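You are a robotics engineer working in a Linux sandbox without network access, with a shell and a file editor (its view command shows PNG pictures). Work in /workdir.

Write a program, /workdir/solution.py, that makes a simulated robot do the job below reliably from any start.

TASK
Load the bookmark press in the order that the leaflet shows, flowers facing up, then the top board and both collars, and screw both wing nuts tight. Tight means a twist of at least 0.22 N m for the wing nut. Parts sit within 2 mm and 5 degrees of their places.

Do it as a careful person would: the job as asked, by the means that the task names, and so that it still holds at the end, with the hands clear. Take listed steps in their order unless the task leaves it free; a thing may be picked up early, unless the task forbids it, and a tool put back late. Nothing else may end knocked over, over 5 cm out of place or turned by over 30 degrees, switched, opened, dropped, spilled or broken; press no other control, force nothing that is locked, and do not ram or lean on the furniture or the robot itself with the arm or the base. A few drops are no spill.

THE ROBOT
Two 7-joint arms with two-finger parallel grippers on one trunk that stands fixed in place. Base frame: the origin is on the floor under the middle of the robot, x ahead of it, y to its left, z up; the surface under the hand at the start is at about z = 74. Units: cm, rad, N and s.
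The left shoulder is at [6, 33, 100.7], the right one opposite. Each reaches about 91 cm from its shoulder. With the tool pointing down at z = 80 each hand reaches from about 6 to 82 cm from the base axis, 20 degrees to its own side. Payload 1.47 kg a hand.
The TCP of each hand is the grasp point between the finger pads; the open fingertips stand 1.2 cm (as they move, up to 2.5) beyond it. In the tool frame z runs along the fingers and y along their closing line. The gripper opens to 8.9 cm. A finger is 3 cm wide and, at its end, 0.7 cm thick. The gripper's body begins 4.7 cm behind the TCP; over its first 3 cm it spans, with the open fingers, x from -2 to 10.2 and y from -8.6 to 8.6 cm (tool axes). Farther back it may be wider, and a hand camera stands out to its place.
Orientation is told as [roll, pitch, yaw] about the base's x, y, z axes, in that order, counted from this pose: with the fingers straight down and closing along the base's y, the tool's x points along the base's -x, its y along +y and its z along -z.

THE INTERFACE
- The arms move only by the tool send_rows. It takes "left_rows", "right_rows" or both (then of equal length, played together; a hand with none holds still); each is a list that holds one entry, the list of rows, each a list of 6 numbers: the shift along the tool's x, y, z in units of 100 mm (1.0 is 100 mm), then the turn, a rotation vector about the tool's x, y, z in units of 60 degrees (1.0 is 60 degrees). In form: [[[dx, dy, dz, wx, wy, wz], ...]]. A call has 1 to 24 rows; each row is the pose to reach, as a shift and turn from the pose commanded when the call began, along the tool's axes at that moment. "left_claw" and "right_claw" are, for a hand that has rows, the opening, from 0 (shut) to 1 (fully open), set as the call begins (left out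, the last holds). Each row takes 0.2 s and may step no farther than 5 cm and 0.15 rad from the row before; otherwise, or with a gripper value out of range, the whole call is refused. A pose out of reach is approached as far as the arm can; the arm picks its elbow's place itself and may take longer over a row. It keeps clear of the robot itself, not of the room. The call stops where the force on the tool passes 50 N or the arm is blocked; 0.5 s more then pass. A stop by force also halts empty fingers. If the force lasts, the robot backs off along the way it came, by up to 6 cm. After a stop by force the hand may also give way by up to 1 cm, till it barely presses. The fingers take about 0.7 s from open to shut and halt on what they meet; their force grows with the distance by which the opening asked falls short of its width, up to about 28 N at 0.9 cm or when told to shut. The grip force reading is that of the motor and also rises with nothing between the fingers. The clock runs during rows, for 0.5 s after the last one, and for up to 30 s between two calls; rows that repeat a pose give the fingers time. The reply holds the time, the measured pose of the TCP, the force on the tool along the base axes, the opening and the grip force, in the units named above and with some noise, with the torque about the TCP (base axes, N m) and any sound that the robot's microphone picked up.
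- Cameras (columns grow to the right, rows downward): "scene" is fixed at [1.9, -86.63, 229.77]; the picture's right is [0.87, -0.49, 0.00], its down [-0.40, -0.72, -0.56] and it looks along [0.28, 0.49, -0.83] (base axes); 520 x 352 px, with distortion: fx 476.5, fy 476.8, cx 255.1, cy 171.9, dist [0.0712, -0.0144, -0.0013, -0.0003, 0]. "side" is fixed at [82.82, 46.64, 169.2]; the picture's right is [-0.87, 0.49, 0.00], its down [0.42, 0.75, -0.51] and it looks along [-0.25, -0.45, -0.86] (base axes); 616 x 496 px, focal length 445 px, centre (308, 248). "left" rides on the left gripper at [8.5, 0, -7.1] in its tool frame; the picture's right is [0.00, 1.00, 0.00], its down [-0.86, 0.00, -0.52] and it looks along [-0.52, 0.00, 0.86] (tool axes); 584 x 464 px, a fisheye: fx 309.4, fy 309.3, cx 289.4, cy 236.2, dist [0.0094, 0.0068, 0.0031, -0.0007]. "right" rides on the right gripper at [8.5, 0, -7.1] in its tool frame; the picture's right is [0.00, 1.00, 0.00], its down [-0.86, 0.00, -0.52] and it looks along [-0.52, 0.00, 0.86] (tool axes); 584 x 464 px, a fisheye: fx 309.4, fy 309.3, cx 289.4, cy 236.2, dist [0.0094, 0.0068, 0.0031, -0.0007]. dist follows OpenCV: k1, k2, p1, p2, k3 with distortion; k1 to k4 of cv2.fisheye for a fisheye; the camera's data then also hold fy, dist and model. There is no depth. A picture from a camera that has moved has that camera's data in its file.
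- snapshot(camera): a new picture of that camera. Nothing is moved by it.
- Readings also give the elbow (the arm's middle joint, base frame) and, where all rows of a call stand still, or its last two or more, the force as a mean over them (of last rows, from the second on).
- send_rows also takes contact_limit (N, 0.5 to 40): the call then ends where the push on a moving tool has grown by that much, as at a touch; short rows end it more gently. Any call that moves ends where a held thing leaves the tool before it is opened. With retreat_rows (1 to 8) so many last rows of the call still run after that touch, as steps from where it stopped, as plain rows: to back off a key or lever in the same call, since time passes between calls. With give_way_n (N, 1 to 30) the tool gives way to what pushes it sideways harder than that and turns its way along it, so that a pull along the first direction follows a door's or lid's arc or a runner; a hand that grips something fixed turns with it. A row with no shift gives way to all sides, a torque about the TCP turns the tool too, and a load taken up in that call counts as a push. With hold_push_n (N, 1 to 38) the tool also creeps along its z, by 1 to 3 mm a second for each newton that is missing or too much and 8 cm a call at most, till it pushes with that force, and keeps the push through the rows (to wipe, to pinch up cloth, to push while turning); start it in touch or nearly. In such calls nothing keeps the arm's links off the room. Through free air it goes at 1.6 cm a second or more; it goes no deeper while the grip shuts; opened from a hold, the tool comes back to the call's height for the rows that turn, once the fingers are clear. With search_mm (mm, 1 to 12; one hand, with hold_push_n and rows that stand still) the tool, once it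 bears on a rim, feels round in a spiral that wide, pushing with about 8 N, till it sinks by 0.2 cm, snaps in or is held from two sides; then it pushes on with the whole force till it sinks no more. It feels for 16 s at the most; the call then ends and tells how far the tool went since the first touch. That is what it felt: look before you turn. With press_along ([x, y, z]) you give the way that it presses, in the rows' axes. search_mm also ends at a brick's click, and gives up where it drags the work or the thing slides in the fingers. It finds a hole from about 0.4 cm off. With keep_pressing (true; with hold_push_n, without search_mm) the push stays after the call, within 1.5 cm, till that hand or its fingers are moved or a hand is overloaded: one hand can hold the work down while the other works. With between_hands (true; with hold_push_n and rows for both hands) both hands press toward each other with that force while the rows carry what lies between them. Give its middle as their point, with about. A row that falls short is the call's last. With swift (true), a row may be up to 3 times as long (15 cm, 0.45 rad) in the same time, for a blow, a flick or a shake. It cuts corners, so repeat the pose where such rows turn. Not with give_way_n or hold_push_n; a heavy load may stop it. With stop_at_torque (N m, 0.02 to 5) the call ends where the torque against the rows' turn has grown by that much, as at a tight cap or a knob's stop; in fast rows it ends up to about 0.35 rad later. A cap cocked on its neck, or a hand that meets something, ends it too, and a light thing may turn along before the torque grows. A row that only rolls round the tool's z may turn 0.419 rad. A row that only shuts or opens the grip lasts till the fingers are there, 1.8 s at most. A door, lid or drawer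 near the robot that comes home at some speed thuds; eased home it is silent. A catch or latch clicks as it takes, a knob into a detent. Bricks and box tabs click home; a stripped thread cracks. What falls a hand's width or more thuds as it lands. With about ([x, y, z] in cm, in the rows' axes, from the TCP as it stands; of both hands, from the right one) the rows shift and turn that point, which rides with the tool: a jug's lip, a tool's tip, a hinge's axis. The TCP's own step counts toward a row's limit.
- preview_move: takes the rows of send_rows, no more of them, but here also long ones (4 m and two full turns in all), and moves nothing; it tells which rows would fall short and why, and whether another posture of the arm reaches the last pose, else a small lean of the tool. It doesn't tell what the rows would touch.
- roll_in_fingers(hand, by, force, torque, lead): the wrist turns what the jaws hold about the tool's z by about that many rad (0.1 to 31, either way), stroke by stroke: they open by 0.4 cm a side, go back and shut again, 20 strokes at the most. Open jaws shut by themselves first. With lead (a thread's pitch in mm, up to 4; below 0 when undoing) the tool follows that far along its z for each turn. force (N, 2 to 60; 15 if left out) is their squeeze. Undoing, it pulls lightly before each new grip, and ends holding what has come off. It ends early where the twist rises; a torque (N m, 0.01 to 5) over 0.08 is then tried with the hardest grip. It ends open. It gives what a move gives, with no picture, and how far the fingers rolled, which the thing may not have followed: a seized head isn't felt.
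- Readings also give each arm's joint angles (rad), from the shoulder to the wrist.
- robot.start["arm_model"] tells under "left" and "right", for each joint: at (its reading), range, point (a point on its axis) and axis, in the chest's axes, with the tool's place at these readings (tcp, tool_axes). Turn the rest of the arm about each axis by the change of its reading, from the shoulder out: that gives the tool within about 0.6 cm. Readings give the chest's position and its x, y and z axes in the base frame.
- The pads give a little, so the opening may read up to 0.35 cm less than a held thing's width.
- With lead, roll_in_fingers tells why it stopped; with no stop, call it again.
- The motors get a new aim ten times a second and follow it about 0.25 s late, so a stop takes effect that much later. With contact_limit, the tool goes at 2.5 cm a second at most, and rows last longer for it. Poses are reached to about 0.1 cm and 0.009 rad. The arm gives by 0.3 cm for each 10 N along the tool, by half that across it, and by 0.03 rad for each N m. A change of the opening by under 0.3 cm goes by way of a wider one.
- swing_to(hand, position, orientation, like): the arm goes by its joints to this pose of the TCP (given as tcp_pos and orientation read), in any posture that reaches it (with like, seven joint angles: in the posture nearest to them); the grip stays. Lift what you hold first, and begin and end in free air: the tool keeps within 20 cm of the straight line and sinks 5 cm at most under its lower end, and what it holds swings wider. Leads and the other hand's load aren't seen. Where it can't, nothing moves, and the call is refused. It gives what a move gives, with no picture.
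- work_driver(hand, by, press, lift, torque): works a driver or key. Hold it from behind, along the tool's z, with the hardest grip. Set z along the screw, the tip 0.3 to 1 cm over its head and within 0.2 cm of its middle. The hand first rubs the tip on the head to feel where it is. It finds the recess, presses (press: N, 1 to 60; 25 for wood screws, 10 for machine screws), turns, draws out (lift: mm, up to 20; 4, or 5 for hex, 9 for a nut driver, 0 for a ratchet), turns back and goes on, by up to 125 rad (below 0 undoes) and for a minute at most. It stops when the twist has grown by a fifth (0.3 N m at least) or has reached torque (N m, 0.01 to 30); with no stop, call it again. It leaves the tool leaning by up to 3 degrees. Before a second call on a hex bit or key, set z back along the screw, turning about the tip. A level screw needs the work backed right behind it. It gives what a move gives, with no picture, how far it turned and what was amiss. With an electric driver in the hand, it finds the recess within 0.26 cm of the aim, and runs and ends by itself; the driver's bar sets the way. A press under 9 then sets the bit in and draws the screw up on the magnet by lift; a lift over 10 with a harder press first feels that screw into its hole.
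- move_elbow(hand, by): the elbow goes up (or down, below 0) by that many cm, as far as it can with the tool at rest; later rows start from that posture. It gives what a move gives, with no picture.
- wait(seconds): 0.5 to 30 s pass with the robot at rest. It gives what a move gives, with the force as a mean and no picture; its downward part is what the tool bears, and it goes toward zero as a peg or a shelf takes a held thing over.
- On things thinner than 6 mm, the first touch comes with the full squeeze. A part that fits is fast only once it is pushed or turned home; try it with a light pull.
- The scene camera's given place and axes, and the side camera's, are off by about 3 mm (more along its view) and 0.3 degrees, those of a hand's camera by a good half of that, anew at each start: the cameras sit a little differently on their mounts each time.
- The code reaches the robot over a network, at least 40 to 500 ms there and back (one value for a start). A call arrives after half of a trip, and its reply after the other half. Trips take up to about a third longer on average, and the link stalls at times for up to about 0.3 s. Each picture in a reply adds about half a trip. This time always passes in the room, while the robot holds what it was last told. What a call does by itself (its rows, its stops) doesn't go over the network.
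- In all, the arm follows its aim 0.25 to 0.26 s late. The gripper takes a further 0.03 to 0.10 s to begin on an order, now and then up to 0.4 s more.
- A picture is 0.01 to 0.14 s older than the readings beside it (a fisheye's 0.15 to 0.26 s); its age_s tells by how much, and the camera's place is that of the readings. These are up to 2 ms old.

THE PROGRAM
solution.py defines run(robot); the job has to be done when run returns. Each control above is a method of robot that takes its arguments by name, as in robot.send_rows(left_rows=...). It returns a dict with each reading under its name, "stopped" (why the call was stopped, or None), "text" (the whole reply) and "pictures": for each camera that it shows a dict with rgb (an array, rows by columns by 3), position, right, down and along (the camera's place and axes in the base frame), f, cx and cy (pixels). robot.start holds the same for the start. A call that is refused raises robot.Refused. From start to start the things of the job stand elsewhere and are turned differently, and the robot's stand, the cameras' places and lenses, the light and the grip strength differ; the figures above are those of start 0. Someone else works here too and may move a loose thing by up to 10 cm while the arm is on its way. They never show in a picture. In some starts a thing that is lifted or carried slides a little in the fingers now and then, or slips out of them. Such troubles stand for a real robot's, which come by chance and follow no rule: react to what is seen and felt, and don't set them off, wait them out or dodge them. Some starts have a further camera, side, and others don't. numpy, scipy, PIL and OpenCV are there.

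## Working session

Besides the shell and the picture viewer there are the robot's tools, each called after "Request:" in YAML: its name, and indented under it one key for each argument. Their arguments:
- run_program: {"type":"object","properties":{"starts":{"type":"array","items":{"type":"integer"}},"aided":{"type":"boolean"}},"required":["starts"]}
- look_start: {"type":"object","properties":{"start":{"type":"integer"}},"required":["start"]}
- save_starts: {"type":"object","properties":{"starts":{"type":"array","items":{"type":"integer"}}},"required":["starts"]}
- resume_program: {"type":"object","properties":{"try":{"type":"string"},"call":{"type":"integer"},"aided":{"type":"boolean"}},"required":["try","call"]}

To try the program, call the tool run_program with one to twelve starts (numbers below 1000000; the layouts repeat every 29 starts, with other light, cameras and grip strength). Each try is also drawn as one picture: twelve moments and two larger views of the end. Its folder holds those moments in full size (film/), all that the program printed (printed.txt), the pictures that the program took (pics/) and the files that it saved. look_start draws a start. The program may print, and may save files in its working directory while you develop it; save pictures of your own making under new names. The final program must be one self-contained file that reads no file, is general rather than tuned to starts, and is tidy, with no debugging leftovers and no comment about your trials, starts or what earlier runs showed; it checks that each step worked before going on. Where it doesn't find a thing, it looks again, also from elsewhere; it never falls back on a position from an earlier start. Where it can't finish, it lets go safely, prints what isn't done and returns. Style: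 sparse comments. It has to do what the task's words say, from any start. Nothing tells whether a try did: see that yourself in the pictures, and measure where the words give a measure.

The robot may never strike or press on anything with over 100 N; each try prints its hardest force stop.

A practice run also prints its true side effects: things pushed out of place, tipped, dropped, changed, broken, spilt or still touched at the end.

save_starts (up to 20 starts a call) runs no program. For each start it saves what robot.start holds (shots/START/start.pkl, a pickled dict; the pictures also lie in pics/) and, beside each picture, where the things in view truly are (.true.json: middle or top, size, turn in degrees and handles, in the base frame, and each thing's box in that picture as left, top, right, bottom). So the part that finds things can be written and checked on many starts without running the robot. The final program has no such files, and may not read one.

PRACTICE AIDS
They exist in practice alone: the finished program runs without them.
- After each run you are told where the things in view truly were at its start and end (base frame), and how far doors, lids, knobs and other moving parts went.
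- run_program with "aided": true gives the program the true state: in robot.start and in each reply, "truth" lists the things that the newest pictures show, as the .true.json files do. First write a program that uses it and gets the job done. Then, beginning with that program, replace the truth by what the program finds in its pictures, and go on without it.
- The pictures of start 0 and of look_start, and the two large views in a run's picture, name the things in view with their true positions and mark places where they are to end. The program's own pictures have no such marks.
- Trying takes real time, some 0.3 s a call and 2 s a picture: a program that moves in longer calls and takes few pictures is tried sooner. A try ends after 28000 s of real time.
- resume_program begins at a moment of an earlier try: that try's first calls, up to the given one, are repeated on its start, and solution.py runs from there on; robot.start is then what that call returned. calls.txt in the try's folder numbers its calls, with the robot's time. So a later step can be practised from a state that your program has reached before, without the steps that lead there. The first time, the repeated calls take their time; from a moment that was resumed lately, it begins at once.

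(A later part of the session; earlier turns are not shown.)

```bash
cd /workdir; cat src/b_see.py
```

```text
# ---------------------------------------------------------------- seeing


class View:
    """A hand camera's picture. `fix` is that camera's mounting error, shared by its views."""

    def __init__(self, picture, fix, tool, opening):
        self.rgb, self.fix, self.tool = picture["rgb"].astype(np.float32), fix, tool
        u, _, v = np.linalg.svd(np.array([picture[k] for k in ("right", "down", "along")], float).T)
        self.given = Pose(picture["position"], u @ v)
        self.focal = vec(picture["f"], picture.get("fy", picture["f"]))
        self.centre = vec(picture["cx"], picture["cy"])
        self.lens = np.r_[np.array(picture["dist"])[3::-1], 1]
        rows, cols = np.indices(self.rgb.shape[:2])
        self.free = (np.hypot(cols - self.centre[0], rows - self.centre[1]) < 325).astype(np.uint8)
        self.free = cv2.copyMakeBorder(self.free[3:-3, 3:-3], 3, 3, 3, 3, cv2.BORDER_CONSTANT, value=0)
        inner, tip = opening / 2, fingertip(opening)
        self.hide(tool.at(grid([-2, 2], [-4, 0, 4], [-4.4, -6])))
        for side in (-1, 1):
            self.hide(tool.at(grid([-1.65, 1.65], [side * (inner - 0.1), side * (inner + 1.1)], [tip, tip - 4.5])))
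            knuckle = grid([-1.7, 1.7], [side * inner, side * (inner + 2.0)], [tip - 3.9])
            self.hide(tool.at(np.r_[knuckle, grid([-1.7, 1.7], [side * 2.5, side * 7.5], [-5.0, -6.0])]))

    @property
    def camera(self):
        return self.given * Pose(self.fix[:3], rot(*self.fix[3:]))

    def pixel(self, points):
        q = self.camera.local(points)
        r = np.hypot(q[..., 0], q[..., 1]) + 1e-9
        angle = np.minimum(np.arctan2(r, q[..., 2]), 1.5)
        return q[..., :2] * (angle * np.polyval(self.lens, angle ** 2) / r)[..., None] * self.focal + self.centre

    def hide(self, points):
        cv2.fillConvexPoly(self.free, cv2.convexHull(self.pixel(points).round().astype(np.int32)), 0)

    def read(self, image, pixels):
        pixels = pixels.astype(np.float32)
        return cv2.remap(image, pixels[..., 0], pixels[..., 1], cv2.INTER_LINEAR)

    def sees(self, points):
        return self.read(self.free, self.pixel(points)[None])[0] > 0

    def colours(self, points):
        """Log colours at those of the points that are in sight."""
        return np.log(self.read(self.rgb, self.pixel(points)[None])[0][self.sees(points)] + 10)


def line(a, b, count):
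    a, b = np.array(a, float), np.array(b, float)
    return a + (b - a) * ((np.arange(count) + 0.5) / count)[:, None], np.tile((b - a) / norm(b - a), (count, 1))


def arc(x, z, radius, count, middle=0.0, span=2 * np.pi):
    a = middle + span * ((np.arange(count) + 0.5) / count - 0.5)
    return np.c_[x + radius * np.cos(a), radius * np.sin(a), 0 * a + z], np.c_[-np.sin(a), np.cos(a), 0 * a]


def flanks(x, low, high, radius, eye, count):
    side = radius * heading(np.arctan2(eye[1], eye[0] - x) + np.pi / 2)
    return [line(vec(x, 0, low) + s * side, vec(x, 0, high) + s * side, count) for s in (-1, 1)]


def outline(kind, eye, load=0.0):
    """A part's edges as seen from `eye`, in its own axes: features of (points, tangents).

    `load` is the height of the stack on the base."""
    length, width, height = SIZE[kind]
    if kind == "tip":
        return [arc(0, 0, TIP_R, 20)]
    if kind == "rest":
        return [join([line([x + d, y - 4, height], [x + d, y + 4, height], 8)
                      for x in (-RAIL_X, RAIL_X) for d in (-0.38, 0.38)]) for y in SLOTS]
    if kind == "collar":
        return [arc(0, height, 1.0, 32), arc(0, height, 0.35, 14)]
    if kind == "nut":
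        hub = [arc(0, HUB_TOP, HUB_R, 10, s * np.pi / 2, 2.2) for s in (-1, 1)]
        wings = [[line([s * 0.7, y, 1.3], [s * 1.2, y, 2.0], 3) for y in (-0.16, 0.16)]
                 + [line([s * 1.2, y, 2.05], [s * 1.8, y, 2.0], 4) for y in (-0.16, 0.16)] for s in (-1, 1)]
        return [join(hub), arc(0, HUB_TOP, 0.3, 12)] + [join(w) for w in wings]
    bevel = 0.05 * (height > 1)
    x, y = length / 2 - bevel, width / 2 - bevel
    features = []
    for s in (-1, 1):
        for a, b, count, facing in (([-x + 0.3, s * y], [x - 0.3, s * y], 32, s * eye[1] - y),
                                    ([s * x, -y + 0.3], [s * x, y - 0.3], 14, s * eye[0] - x)):
            z = height / 2 if facing > 0 and height < 1 else height - bevel / 2
            features.append(line(a + [z], b + [z], count))
        if kind != "base":
            features.append(arc(s * STUD_X, height, HOLE_R, 12))
        elif abs(eye[0] - s * STUD_X) + abs(eye[1]) < 0.45 * (eye[2] - STUD_TOP):
            features.append(arc(s * STUD_X, STUD_TOP, TIP_R, 16))
        else:
            features.append(join(flanks(s * STUD_X, height + load + 0.3, STUD_TOP - 0.1, STUD_R, eye, 10)))
    return features


def join(features):
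    return tuple(np.concatenate(part) for part in zip(*features))


def match_edges(view, thing, reach, load=0.0, faintest=0.03):
    """Searches `reach` pixels across each edge. Gives points, pixel errors, their gradients and features."""
    eye = thing.pose.local(view.camera.p)
    features = outline(thing.kind, eye, load)
    label = np.concatenate([np.full(len(f[0]), i) for i, f in enumerate(features)])
    local, tangents = join(features)
    points = thing.pose.at(local)
    pixels = view.pixel(points)
    slope = np.stack([view.pixel(points + 0.01 * axis) - pixels for axis in np.eye(3)], -1) / 0.01
    along = np.einsum("nij,nj->ni", slope, tangents @ thing.pose.R.T)
    along /= norm(along)[:, None] + 1e-9
    across = along[:, ::-1] * [1, -1]
    steps = np.arange(-reach - 1, reach + 1.01, 0.5)
    probes = pixels[:, None] + across[:, None] * steps[:, None]
    profile = sum(view.read(view.rgb, probes + k * along[:, None]) for k in (-0.8, 0, 0.8)) / 3
    strength = norm(tint((profile[:, 2:] - profile[:, :-2]) / (profile.mean(1, keepdims=True) + 25)))
    a, b, c = strength[:, :-2], strength[:, 1:-1], strength[:, 2:]
    peaks = np.sqrt(b) * (b >= a) * (b > c) * np.exp(-0.8 * (steps[2:-2] / reach) ** 2)
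    pick = np.arange(len(points)), peaks.argmax(1)
    error = steps[2:-2][pick[1]] + 0.25 * (a - c)[pick] / np.minimum((a - 2 * b + c)[pick], -1e-6)
    error[(b[pick] < faintest) | (peaks[pick] == 0)] = 99
    seen = view.read(view.free, probes[:, [0, len(steps) // 2, -1]]).all(1)
    if load:
        sight = local[:, None] + (eye - local)[:, None] * np.linspace(0, 0.5, 40)[:, None]
        seen &= ~((abs(sight[..., :2]) < [10.5, 2.75]).all(-1) & (sight[..., 2] < thing.size[2] + load)).any(1)
    return points[seen], error[seen], np.einsum("ni,nij->nj", across, slope)[seen], label[seen]


def tint(change):
    """Weighs a relative change of colour: hue counts for more than brightness, which the wood grain varies."""
    return 1.4 * (change - 0.55 * change.mean(-1, keepdims=True))


def support(view, thing, load=0.0):
    """For each feature in sight, the share of it that the picture bears out."""
    _, error, _, label = match_edges(view, thing, 3, load, 0.055)
    return {i: np.mean(abs(error[label == i]) < 1.1) for i in set(label) if (label == i).sum() > 4}


def pose_rows(points, gradient, pose):
    return np.c_[gradient @ pose.R, np.cross(points - pose.p, gradient) @ pose.R]


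def weights(error, reach):
    return (abs(error) < 50) / (1 + (error / (0.25 * reach)) ** 2) / 0.6 ** 2


FLAT = vec(9, 9, 0.01, 0.001, 0.001, 1)
LOOSE = vec(9, 9, 1, 0.3, 0.1, 1)


def refine(views, thing, slack=FLAT, reaches=(7, 7, 5, 4, 3, 2, 2), load=0.0):
    """Fits the part's pose to the pictures; `slack` is how far it may be off along and about its own axes."""
    thing, total = Thing(thing.kind, thing.pose), np.zeros(6)
    for reach in reaches:
        points, error, gradient, _ = join([match_edges(view, thing, reach, load) for view in views])
        rows, w = pose_rows(points, gradient, thing.pose), weights(error, reach)
        stiffness = np.diag(1 / slack ** 2)
        step = np.linalg.solve(rows.T * w @ rows + stiffness + np.eye(6), rows.T * w @ error - stiffness @ total)
        thing.pose, total = thing.pose * Pose(step[:3], rot(*step[3:])), total + step
    return thing


def calibrate(views, things):
    """Adjusts both cameras' mounting errors together with the poses of level parts."""
    fixes = list({id(v.fix): v.fix for v in views}.values())
    slot = {id(f): 6 * i for i, f in enumerate(fixes + things)}
    slack = np.r_[np.tile([0.3] * 3 + [0.004] * 3, len(fixes)), np.tile(FLAT / 3, len(things))]
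    total = np.r_[np.concatenate(fixes), np.zeros(6 * len(things))]
    for reach in (8, 7, 6, 5, 4, 3, 3, 2, 2, 2):
        lhs, rhs = np.diag(1 / slack ** 2), -total / slack ** 2
        for view, thing in itertools.product(views, things):
            points, error, gradient, _ = match_edges(view, thing, reach)
            rows = np.c_[-pose_rows(points, gradient, view.camera), pose_rows(points, gradient, thing.pose)]
            index = np.r_[slot[id(view.fix)] + np.arange(6), slot[id(thing)] + np.arange(6)]
            w = weights(error, reach)
            lhs[np.ix_(index, index)] += rows.T * w @ rows
            rhs[index] += rows.T * w @ error
        steps = np.linalg.solve(lhs, rhs).reshape(-1, 6)
        total += steps.ravel()
        for fix, step in zip(fixes, steps):
            fix += step
        for thing, step in zip(things, steps[len(fixes):]):
            thing.pose = thing.pose * Pose(step[:3], rot(*step[3:]))


class Plan:
    """A picture redrawn from above at height z, as a field of edge directions."""
    PAD = 45

    def __init__(self, view, z, cell, soft):
        self.z, self.cell = z, cell
        eye = view.camera.p
        span = min(48.0, 2.0 * (eye[2] - z))
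        low, high = np.maximum(eye[:2] - span, [15, -75]), np.minimum(eye[:2] + span, [108, 75])
        x, y = np.meshgrid(*(np.arange(a, b, cell) for a, b in zip(low, high)))
        self.points = np.stack([x, y, 0 * x + z], -1)
        pixels = view.pixel(self.points)
        seen = view.read(view.free, pixels) * (norm(self.points[..., :2] - eye[:2]) < span)
        self.seen = cv2.erode(seen, np.ones((3, 3))) > 0
        image = cv2.GaussianBlur(view.read(cv2.GaussianBlur(view.rgb, (0, 0), 0.6), pixels), (0, 0), 0.7)
        image = tint(np.log(image + 25))
        slope = (cv2.Sobel(image, -1, 0, 1) - 1j * cv2.Sobel(image, -1, 1, 0)) / 8
        field = (slope ** 2).sum(-1) / ((abs(slope) ** 2).sum(-1) + soft ** 2) * self.seen
        self.field = [np.pad(cv2.GaussianBlur(part.astype(np.float32), (0, 0), 0.6), self.PAD)
                      for part in (field.real, field.imag)]

    def response(self, points, tangents):
        """How well a feature fits at each place of the plan."""
        rows, cols = self.seen.shape
        total = np.zeros((rows, cols), np.float32)
        for (j, i), (x, y) in zip(np.rint(points[:, :2] / self.cell).astype(int) + self.PAD, tangents[:, :2]):
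            c, s = (part[i:i + rows, j:j + cols] for part in self.field)
            total += cv2.addWeighted(c, x * x - y * y, s, 2 * x * y, 0)
        return np.maximum(total / len(points), 0) + 0.03

    def candidates(self, features, yaws, floor, apart):
        """The places and yaws at which all the features fit, best first."""
        maps = np.array([np.prod([self.response(p @ rot(0, 0, yaw).T, t @ rot(0, 0, yaw).T) for p, t in features], 0)
                         for yaw in yaws])
        best = maps.max(0) ** (1 / len(features))
        peaks = (best > floor) & (best == cv2.dilate(best, np.ones((int(apart / self.cell) | 1,) * 2)))
        found = [(best[i, j], self.points[i, j], yaws[maps[:, i, j].argmax()]) for i, j in np.argwhere(peaks)]
        return sorted(found, key=lambda f: -f[0])[:16]


def rectangle(kind):
    x, y = SIZE[kind][0] / 2, SIZE[kind][1] / 2
    return ([line([-x, s * y, 0], [x, s * y, 0], 14) for s in (-1, 1)]
            + [line([s * x, -y, 0], [s * x, y, 0], 6) for s in (-1, 1)])


def hues(colours):
    """Green and blue against red."""
    return colours[..., 1] - colours[..., 0], colours[..., 2] - colours[..., 0]


def plate_kind(view, pose, height):
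    """Tells the plates apart by their flowers and colour; None where the picture doesn't show it."""
    face, middle, rims = (view.colours(pose.at(grid(np.linspace(-x, x, 40), ys, [height])))
                          for x, ys in ((7.5, np.linspace(-2, 2, 11)), (3, [-0.5, 0, 0.5]), (3, [-2.3, 2.3])))
    if len(face) < 300 or min(len(middle), len(rims)) < 40:
        return None
    green, blue = hues(face)
    if np.mean((green < -0.25) & (blue > green + 0.35)) > 0.1:
        return "white"
    leaves = np.mean((green > 0.05) & (blue < green - 0.25))
    if np.percentile(blue, 40) > -0.3 and np.mean(blue < green - 0.3) > 0.03:
        return "pink" if leaves > 0.11 else "blue"
    if leaves > 0.11:
        return "pink"
    if np.median(middle[:, 1]) < np.median(rims[:, 1]) - 0.35:
        return "board"
    if np.median(face[:, 0]) > np.log(255):
        return None
    return "felt" if np.median(blue) > -0.45 else "card"


def quality(view, thing, load=0.0, hidden=0):
    """The share of the part's outline that the picture bears out; 0 if more than `hidden` features are unseen."""
    shares = list(support(view, thing, load).values())
    if len(shares) < len(outline(thing.kind, UP)) - hidden:
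        return 0.0
    return float(np.mean(shares))


def lay_flat(views, thing):
    """Refits a plate as lying level, if it nearly does so on the table or on a rest."""
    for z in (TABLE, TABLE + RAIL_TOP):
        if abs(thing.pose.p[2] - z) < 0.5 and thing.pose.tilt < 0.2:
            flat = refine(views, Thing(thing.kind, level(*thing.pose.p[:2], z, thing.pose.yaw)), FLAT, (5, 4, 3, 2, 2))
            misfit = [np.minimum(abs(join([match_edges(v, t, 3) for v in views])[1]), 1.5).mean() for t in (flat, thing)]
            if misfit[0] < misfit[1] + 0.08:
                return flat
    return thing


def spot_plates(view):
    plan, found = Plan(view, TABLE + 1.6, 0.3, 0.07), []
    for _, p, yaw in plan.candidates(rectangle("card"), np.arange(60) * np.pi / 60, 0.24, 2.5):
        plate = refine([view], Thing("card", level(*p[:2], p[2] - 0.4, yaw)), LOOSE, (4, 4, 3, 3, 2, 2))
        kind = quality(view, plate) > 0.7 and plate_kind(view, plate.pose, 0.4)
        if kind:
            plate = Thing(kind, plate.pose * Pose([0, 0, 0.4 - SIZE[kind][2]]))
            plate = lay_flat([view], refine([view], plate, LOOSE, (4, 3, 3, 2, 2)))
            shares = support(view, plate)
            plate.score = quality(view, plate)
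            if plate.score > 0.8 and min(shares.values()) > 0.3 and -0.7 < plate.pose.p[2] - TABLE < 8:
                found.append(plate)
    return distinct(found)


def spot_base(view, load=0.0):
    plan, found = Plan(view, TABLE + 1.6, 0.3, 0.07), []
    for _, p, yaw in plan.candidates(rectangle("base"), np.arange(60) * np.pi / 60, 0.24, 2.5):
        base = refine([view], Thing("base", level(*p[:2], TABLE, yaw)), FLAT, (5, 4, 3, 3, 2, 2), load)
        base.score = quality(view, base, load, 2 * bool(load))
        if base.score > 0.75 and (load or plate_kind(view, base.pose, 1.6) in ("card", None)):
            found.append(base)
    return distinct(found)


def wing_yaw(view, nut):
    """The yaw at which the most grey lies where the tops of the wings would be."""
    tops = np.array([[s * x, 0, z] for s in (-1, 1) for x, z in ((0.9, 1.6), (1.1, 1.9), (1.35, 2.1), (1.6, 2.05))])
    yaws = np.arange(45) * np.pi / 45
    points = np.array([(Pose(nut.pose.p, nut.pose.R @ rot(0, 0, nut_yaw))).at(tops) for nut_yaw in yaws])
    blue = np.log(view.read(view.rgb, view.pixel(points)) + 10) @ vec(-0.7, 0, 1)
    return yaws[blue.mean(1).argmax()]


def small_kind(view, p):
    """Whether the ring round `p` is brass or steel, as against what lies about it."""
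    ring, about = view.colours(p + arc(0, 0, 0.52, 16)[0]), view.colours(p + arc(0, 0, 2.3, 24)[0])
    if len(ring) < 12 or len(about) < 12:
        return None
    green, blue = hues(np.median(ring, 0))
    table_green, table_blue = hues(np.median(about, 0))
    if not (-0.55 < table_green < -0.03 and table_blue < -0.15):
        return None
    if np.median(ring[:, :2]) > np.log(255):
        return "glare"
    if blue - green < table_blue - table_green - 0.12 or (green > table_green + 0.1 and blue < green - 0.3):
        return "collar"
    return "nut" if blue > table_blue + 0.2 and blue > -0.45 else None


def spot_small(view):
    plan, found = Plan(view, TABLE + 1.05, 0.12, 0.1), []
    for kind, radius in (("collar", 1.0), ("nut", HUB_R)):
        rings = [arc(0, 0, radius, 8, a, np.pi / 2) for a in np.arange(4) * np.pi / 2] + [arc(0, 0, 0.33, 8)]
        for score, p, _ in plan.candidates(rings, [0], 0.3, 1.5):
            if small_kind(view, p) in (kind, "glare"):
                part = Thing(kind, level(*p[:2], TABLE))
                if kind == "nut":
                    part.pose = level(*p[:2], TABLE, wing_yaw(view, part))
                part = refine([view], part, FLAT, (3, 3, 2, 2))
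                part.score = score + 0.3 * quality(view, part)
                if part.score > 0.55:
                    found.append(part)
    return distinct(found)


def distinct(things):
    """Keeps the best of those that claim the same place."""
    kept = []
    for thing in sorted(things, key=lambda t: -t.score):
        if not any(same_place(thing, other) for other in kept):
            kept.append(thing)
    return kept


def same_place(a, b):
    return a.small == b.small and norm((a.pose.p - b.pose.p)[:2]) < (1.5 if a.small else 3.5)


def spot_rests(views, plates):
    """The rests under the plates that lie on rails."""
    rests = []
    for plate in plates:
        if abs(plate.pose.p[2] - TABLE - RAIL_TOP) < 0.15 and plate.pose.tilt < 0.02:
            for y in SLOTS:
                rest = Thing("rest", (plate.pose * Pose([0, -y, 0])).raised_to(TABLE))
                slots = rest.pose.at(grid([0], SLOTS, [RAIL_TOP]))
                shares = [support(view, rest) for view in views]
                rest.score = sum(2.0 if min(norm(p.pose.p - slot) for p in plates) < 0.8
                                 else np.mean([s[i] for s in shares if i in s] or [0]) for i, slot in enumerate(slots))
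                rests.append(rest)
    kept = []
    for rest in sorted(rests, key=lambda t: -t.score):
        if rest.score > 4.5 and all(norm(rest.pose.p - other.pose.p) > 27 for other in kept):
            kept.append(rest)
    return kept


def spot_leaflet(views):
    """The middle of the leaflet's lower edge: a long step from wood to white paper."""
    cell = 0.5
    x, y = np.meshgrid(np.arange(60, 105, cell), np.arange(-65, 65, cell))
    white, count = np.zeros(x.shape), np.full(x.shape, 0.1)
    for view in views:
        pixels = view.pixel(np.stack([x, y, 0 * x + TABLE], -1))
        seen = view.read(view.free, pixels)
        white += seen * (hues(np.log(view.read(view.rgb, pixels) + 10))[1] > -0.33)
        count += seen
    best = (0.5, None)
    for yaw in np.linspace(-0.3, 0.3, 21):
        kernel = np.zeros((111, 111))
        for xs, ys, weight in (([0.5, 1], np.arange(-20.5, 21, cell), 1), ([-0.5, -1], np.arange(-20.5, 21, cell), -0.7),
                               ([0.5, 1], [-24, -23, -22, 22, 23, 24], -0.3)):
            index = np.rint(level(0, 0, 0, yaw).at(grid(xs, ys, [0]))[:, 1::-1] / cell).astype(int) + 55
            np.add.at(kernel, tuple(index.T), weight / len(index))
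        score = cv2.filter2D(white / count, -1, kernel, borderType=cv2.BORDER_CONSTANT)
        if score.max() > best[0]:
            best = score.max(), level(x.flat[score.argmax()], y.flat[score.argmax()], TABLE, yaw)
    return best[1]
```

```bash
cd /workdir; cat src/c_arm.py
```

```text
# ---------------------------------------------------------------- moving


def head_and_lean(R):
    axis = np.cross(-UP, R[:, 2])
    lean = axis / (norm(axis) + 1e-12) * np.arctan2(norm(axis), -R[2, 2])
    x = rot(*-lean) @ R[:, 0]
    return np.arctan2(x[1], x[0]), lean


class Arm:
    def __init__(self, robot, side):
        self.robot, self.side, self.reply = robot, side, robot.start
        self.sign = 1 if side == "left" else -1
        self.shoulder = vec(6, 33 * self.sign, 100.7)
        self.home = pointing_down([27, 46 * self.sign, 102], 0.55 * self.sign)
        self.fix = np.zeros(6)
        self.held = None

    def reading(self, name):
        return np.array(self.reply[f"{self.side}_{name}"], float)

    @property
    def pose(self):
        turn = Rotation.from_euler("xyz", self.reading("orientation")).as_matrix()
        return Pose(self.reading("tcp_pos"), turn @ np.diag([-1.0, 1, -1]))

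    @property
    def opening(self):
        return float(self.reading("opening"))

    def bearing(self, p):
        return np.arctan2(p[..., 1] - self.shoulder[1], p[..., 0] - self.shoulder[0])

    def twist(self, p, R):
        """The last joint's angle, nearly: how far the camera is turned from pointing away from the shoulder."""
        return wrap(np.arctan2(R[..., 1, 0], R[..., 0, 0]) - self.bearing(p))

    def spare_reach(self, p, R):
        z = R[..., 2]
        wrist = p - 24.7 * z - self.shoulder
        along = (wrist * z).sum(-1)
        return 64.88 - np.hypot(along, norm(wrist - along[..., None] * z) - 7.6)

    def reaches(self, p, R, spare=0.7):
        return (self.spare_reach(p, R) > spare) & (abs(self.twist(p, R)) < 2.5) & (norm((p - self.shoulder)[..., :2]) > 24)

    def steps(self, start, end, stride=4.5):
        """A straight way, on which the wrist turns the way that keeps it from its stop."""
        ends = []
        for pose in (start, end):
            head, lean = head_and_lean(pose.R)
            ends.append(np.r_[pose.p, self.bearing(pose.p) + wrap(head - self.bearing(pose.p)), lean])
        change = ends[1] - ends[0]
        count = int(np.ceil(max(1, norm(change[:3]) / stride, (abs(change[3]) + norm(change[4:])) / 0.14)))
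        way = ends[0] + change * np.arange(1, count + 1)[:, None] / count
        return [Pose(q[:3], rot(*q[4:]) @ pointing_down(q[:3], q[3]).R) for q in way]

    def play(self, poses, opening=None, **options):
        """Sends the poses as rows; gives the reason if the call was stopped."""
        start = self.pose
        if opening is not None:
            options[f"{self.side}_claw"] = float(np.clip(opening / FULL_OPENING, 0, 1))
        for first in range(0, len(poses), 24):
            part = [start.inv() * pose for pose in poses[first:first + 24]]
            rows = [np.r_[row.p / 10, rotvec(row.R) / (np.pi / 3)].tolist() for row in part]
            self.reply = self.robot.send_rows(**{f"{self.side}_rows": [rows]}, **options)
            debug_move(self, poses, options)  #DBG
            if self.reply["stopped"]:
                return self.reply["stopped"]
            start = start * part[-1]
        return None

    def go(self, *corners, opening=None, stride=4.5, **options):
        poses = [self.pose]
        for corner in corners:
            poses += self.steps(poses[-1], corner, stride) + [corner]
        return self.play(poses[1:], opening, **options)

    def feel_to(self, target, limit=4.0, **options):
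        """Moves slowly and stops at a touch."""
        return self.go(target, stride=0.4, contact_limit=limit, **options)

    def settle(self, target, within=0.08):
        for _ in range(3):
            off = self.pose.inv() * target
            if norm(off.p) + 6 * norm(rotvec(off.R)) > within:
                self.go(target, stride=2)

    def set_jaws(self, opening):
        self.play([self.pose] * 4, opening)

    def swing_home(self):
        euler = Rotation.from_matrix(self.home.R @ np.diag([-1.0, 1, -1])).as_euler("xyz")
        self.reply = self.robot.swing_to(hand=self.side, position=self.home.p.tolist(), orientation=euler.tolist(),
                                         like=[-0.55, 0, 0, 2, 0, 1.2, 0])

    def look(self):
        picture = self.robot.snapshot(camera=self.side)["pictures"][self.side]
        debug_look(self)  #DBG
        return View(picture, self.fix, self.pose, self.opening)


def hand_boxes(opening, held=None):
    """The gripper, and what it holds, as boxes: (pose in the tool's axes, low corner, high corner)."""
    tip, inner = fingertip(opening), opening / 2
    boxes = [([-2.2, -8.6, -8], [2.2, 8.6, -4.7]), ([0, -4.5, -12], [10.2, 4.5, -4.7]), ([-5, -6, -27], [9, 6, -7.7]),
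             ([-1.6, -inner - 2.2, -5], [1.6, inner + 2.2, tip - 3.7]),
             ([-1.5, inner, -4], [1.5, inner + 0.75, tip]), ([-1.5, -inner - 0.75, -4], [1.5, -inner, tip])]
    boxes = [(Pose([0, 0, 0]), vec(*low), vec(*high)) for low, high in boxes]
    return boxes + [part_box(held)] if held else boxes


def part_box(thing):
    half = np.array(thing.size[:2]) / 2
    return thing.pose, np.r_[-half, 0], np.r_[half, STUD_TOP]


def clearance(tool, boxes, cloud):
    """The least distance from the boxes, riding on the tool, to the points of the cloud."""
    near = tool.local(cloud[(abs(cloud[:, :2] - tool.p[:2]) < 26).all(1)])
    gaps = [9.0]
    for pose, low, high in boxes if len(near) else ():
        points = pose.local(near)
        gaps.append(norm(np.maximum(np.maximum(low - points, points - high), 0)).min())
    return min(gaps)


def finger_corners(opening):
    return grid([-1.5, 1.5], [-opening / 2 - 0.7, -opening / 2, opening / 2, opening / 2 + 0.7], [fingertip(opening)])


class Grip:
    """A way to hold a part: the tool's pose in the part's axes. Only a plain one will do to fit the part."""

    def __init__(self, kind, cost, head, lean=0.0, roll=0.0, skew=0.0, offset=0.0, depth=0.0):
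        length, width, height = SIZE[kind]
        across = {"collar": 2.0, "nut": 3.8 if abs(skew) > 1 else 1.4}.get(kind, width)
        self.kind, self.cost, self.skew = kind, cost, skew
        self.width = across
        self.plain = lean <= (0.2 if length > 5 else 0) and abs(offset) <= 2.5 and not (roll or skew)
        if length > 5:
            self.opening = min(FULL_OPENING, (width + 3 * abs(np.sin(skew))) / np.cos(skew) + 1.4)
        else:
            self.opening = 5.6 if skew else across + 2.0
        R = pointing_down([0, 0, 0], head + skew, lean, roll).R
        bite = R @ vec(-1.5 * min(1, lean / 0.6), 0, fingertip(across))
        lowest = (grid([-1.5], [-across / 2, across / 2], [fingertip(across)]) @ R.T)[:, 2].max()
        self.pose = Pose([offset - bite[0], -bite[1], height - depth - lowest], R)
        self.feet = self.pose.at(np.r_[finger_corners(across), finger_corners(self.opening)])


@functools.lru_cache(None)
def grips(kind):
    """All the grips for a kind of part, the best first."""
    leans, height = (0, 0.1, 0.2, 0.35, 0.5, 0.65, 0.8, 0.95), SIZE[kind][2]
    if kind == "collar":
        ways = [Grip(kind, 4 * lean, head, lean, depth=0.85) for head in np.arange(24) * np.pi / 12 for lean in leans]
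    elif kind == "nut":
        ways = [Grip(kind, 4 * lean + 3 * abs(skew), head, lean, skew=skew, depth=1.9) for head in (0, np.pi)
                for lean in leans for skew in (0, 0.25, -0.25, 0.5, -0.5, 1.35, -1.35, 1.57, -1.57)]
    else:
        depths = (height - 0.2, 0.65, 0.35) if height > 1 else (height + 0.35, height - 0.03)
        ways = [Grip(kind, 3 * lean + 9 * abs(roll) + 7 * abs(skew) + 0.2 * abs(offset) + 2 * (depths[0] - depth),
                     head, lean, roll, skew, offset, depth)
                for head, lean, roll, skew, offset, depth in itertools.product(
                    (0, np.pi), leans, (0, 0.08, -0.08, 0.2, -0.2), (0, 0.2, -0.2, 0.4, -0.4, 0.55, -0.55),
                    (0, 2.3, -2.3, 4.5, -4.5, 6.5, -6.5), depths)]
    ways.sort(key=lambda way: way.cost)
    return ways, np.array([way.pose.p for way in ways]), np.array([way.pose.R for way in ways])
```

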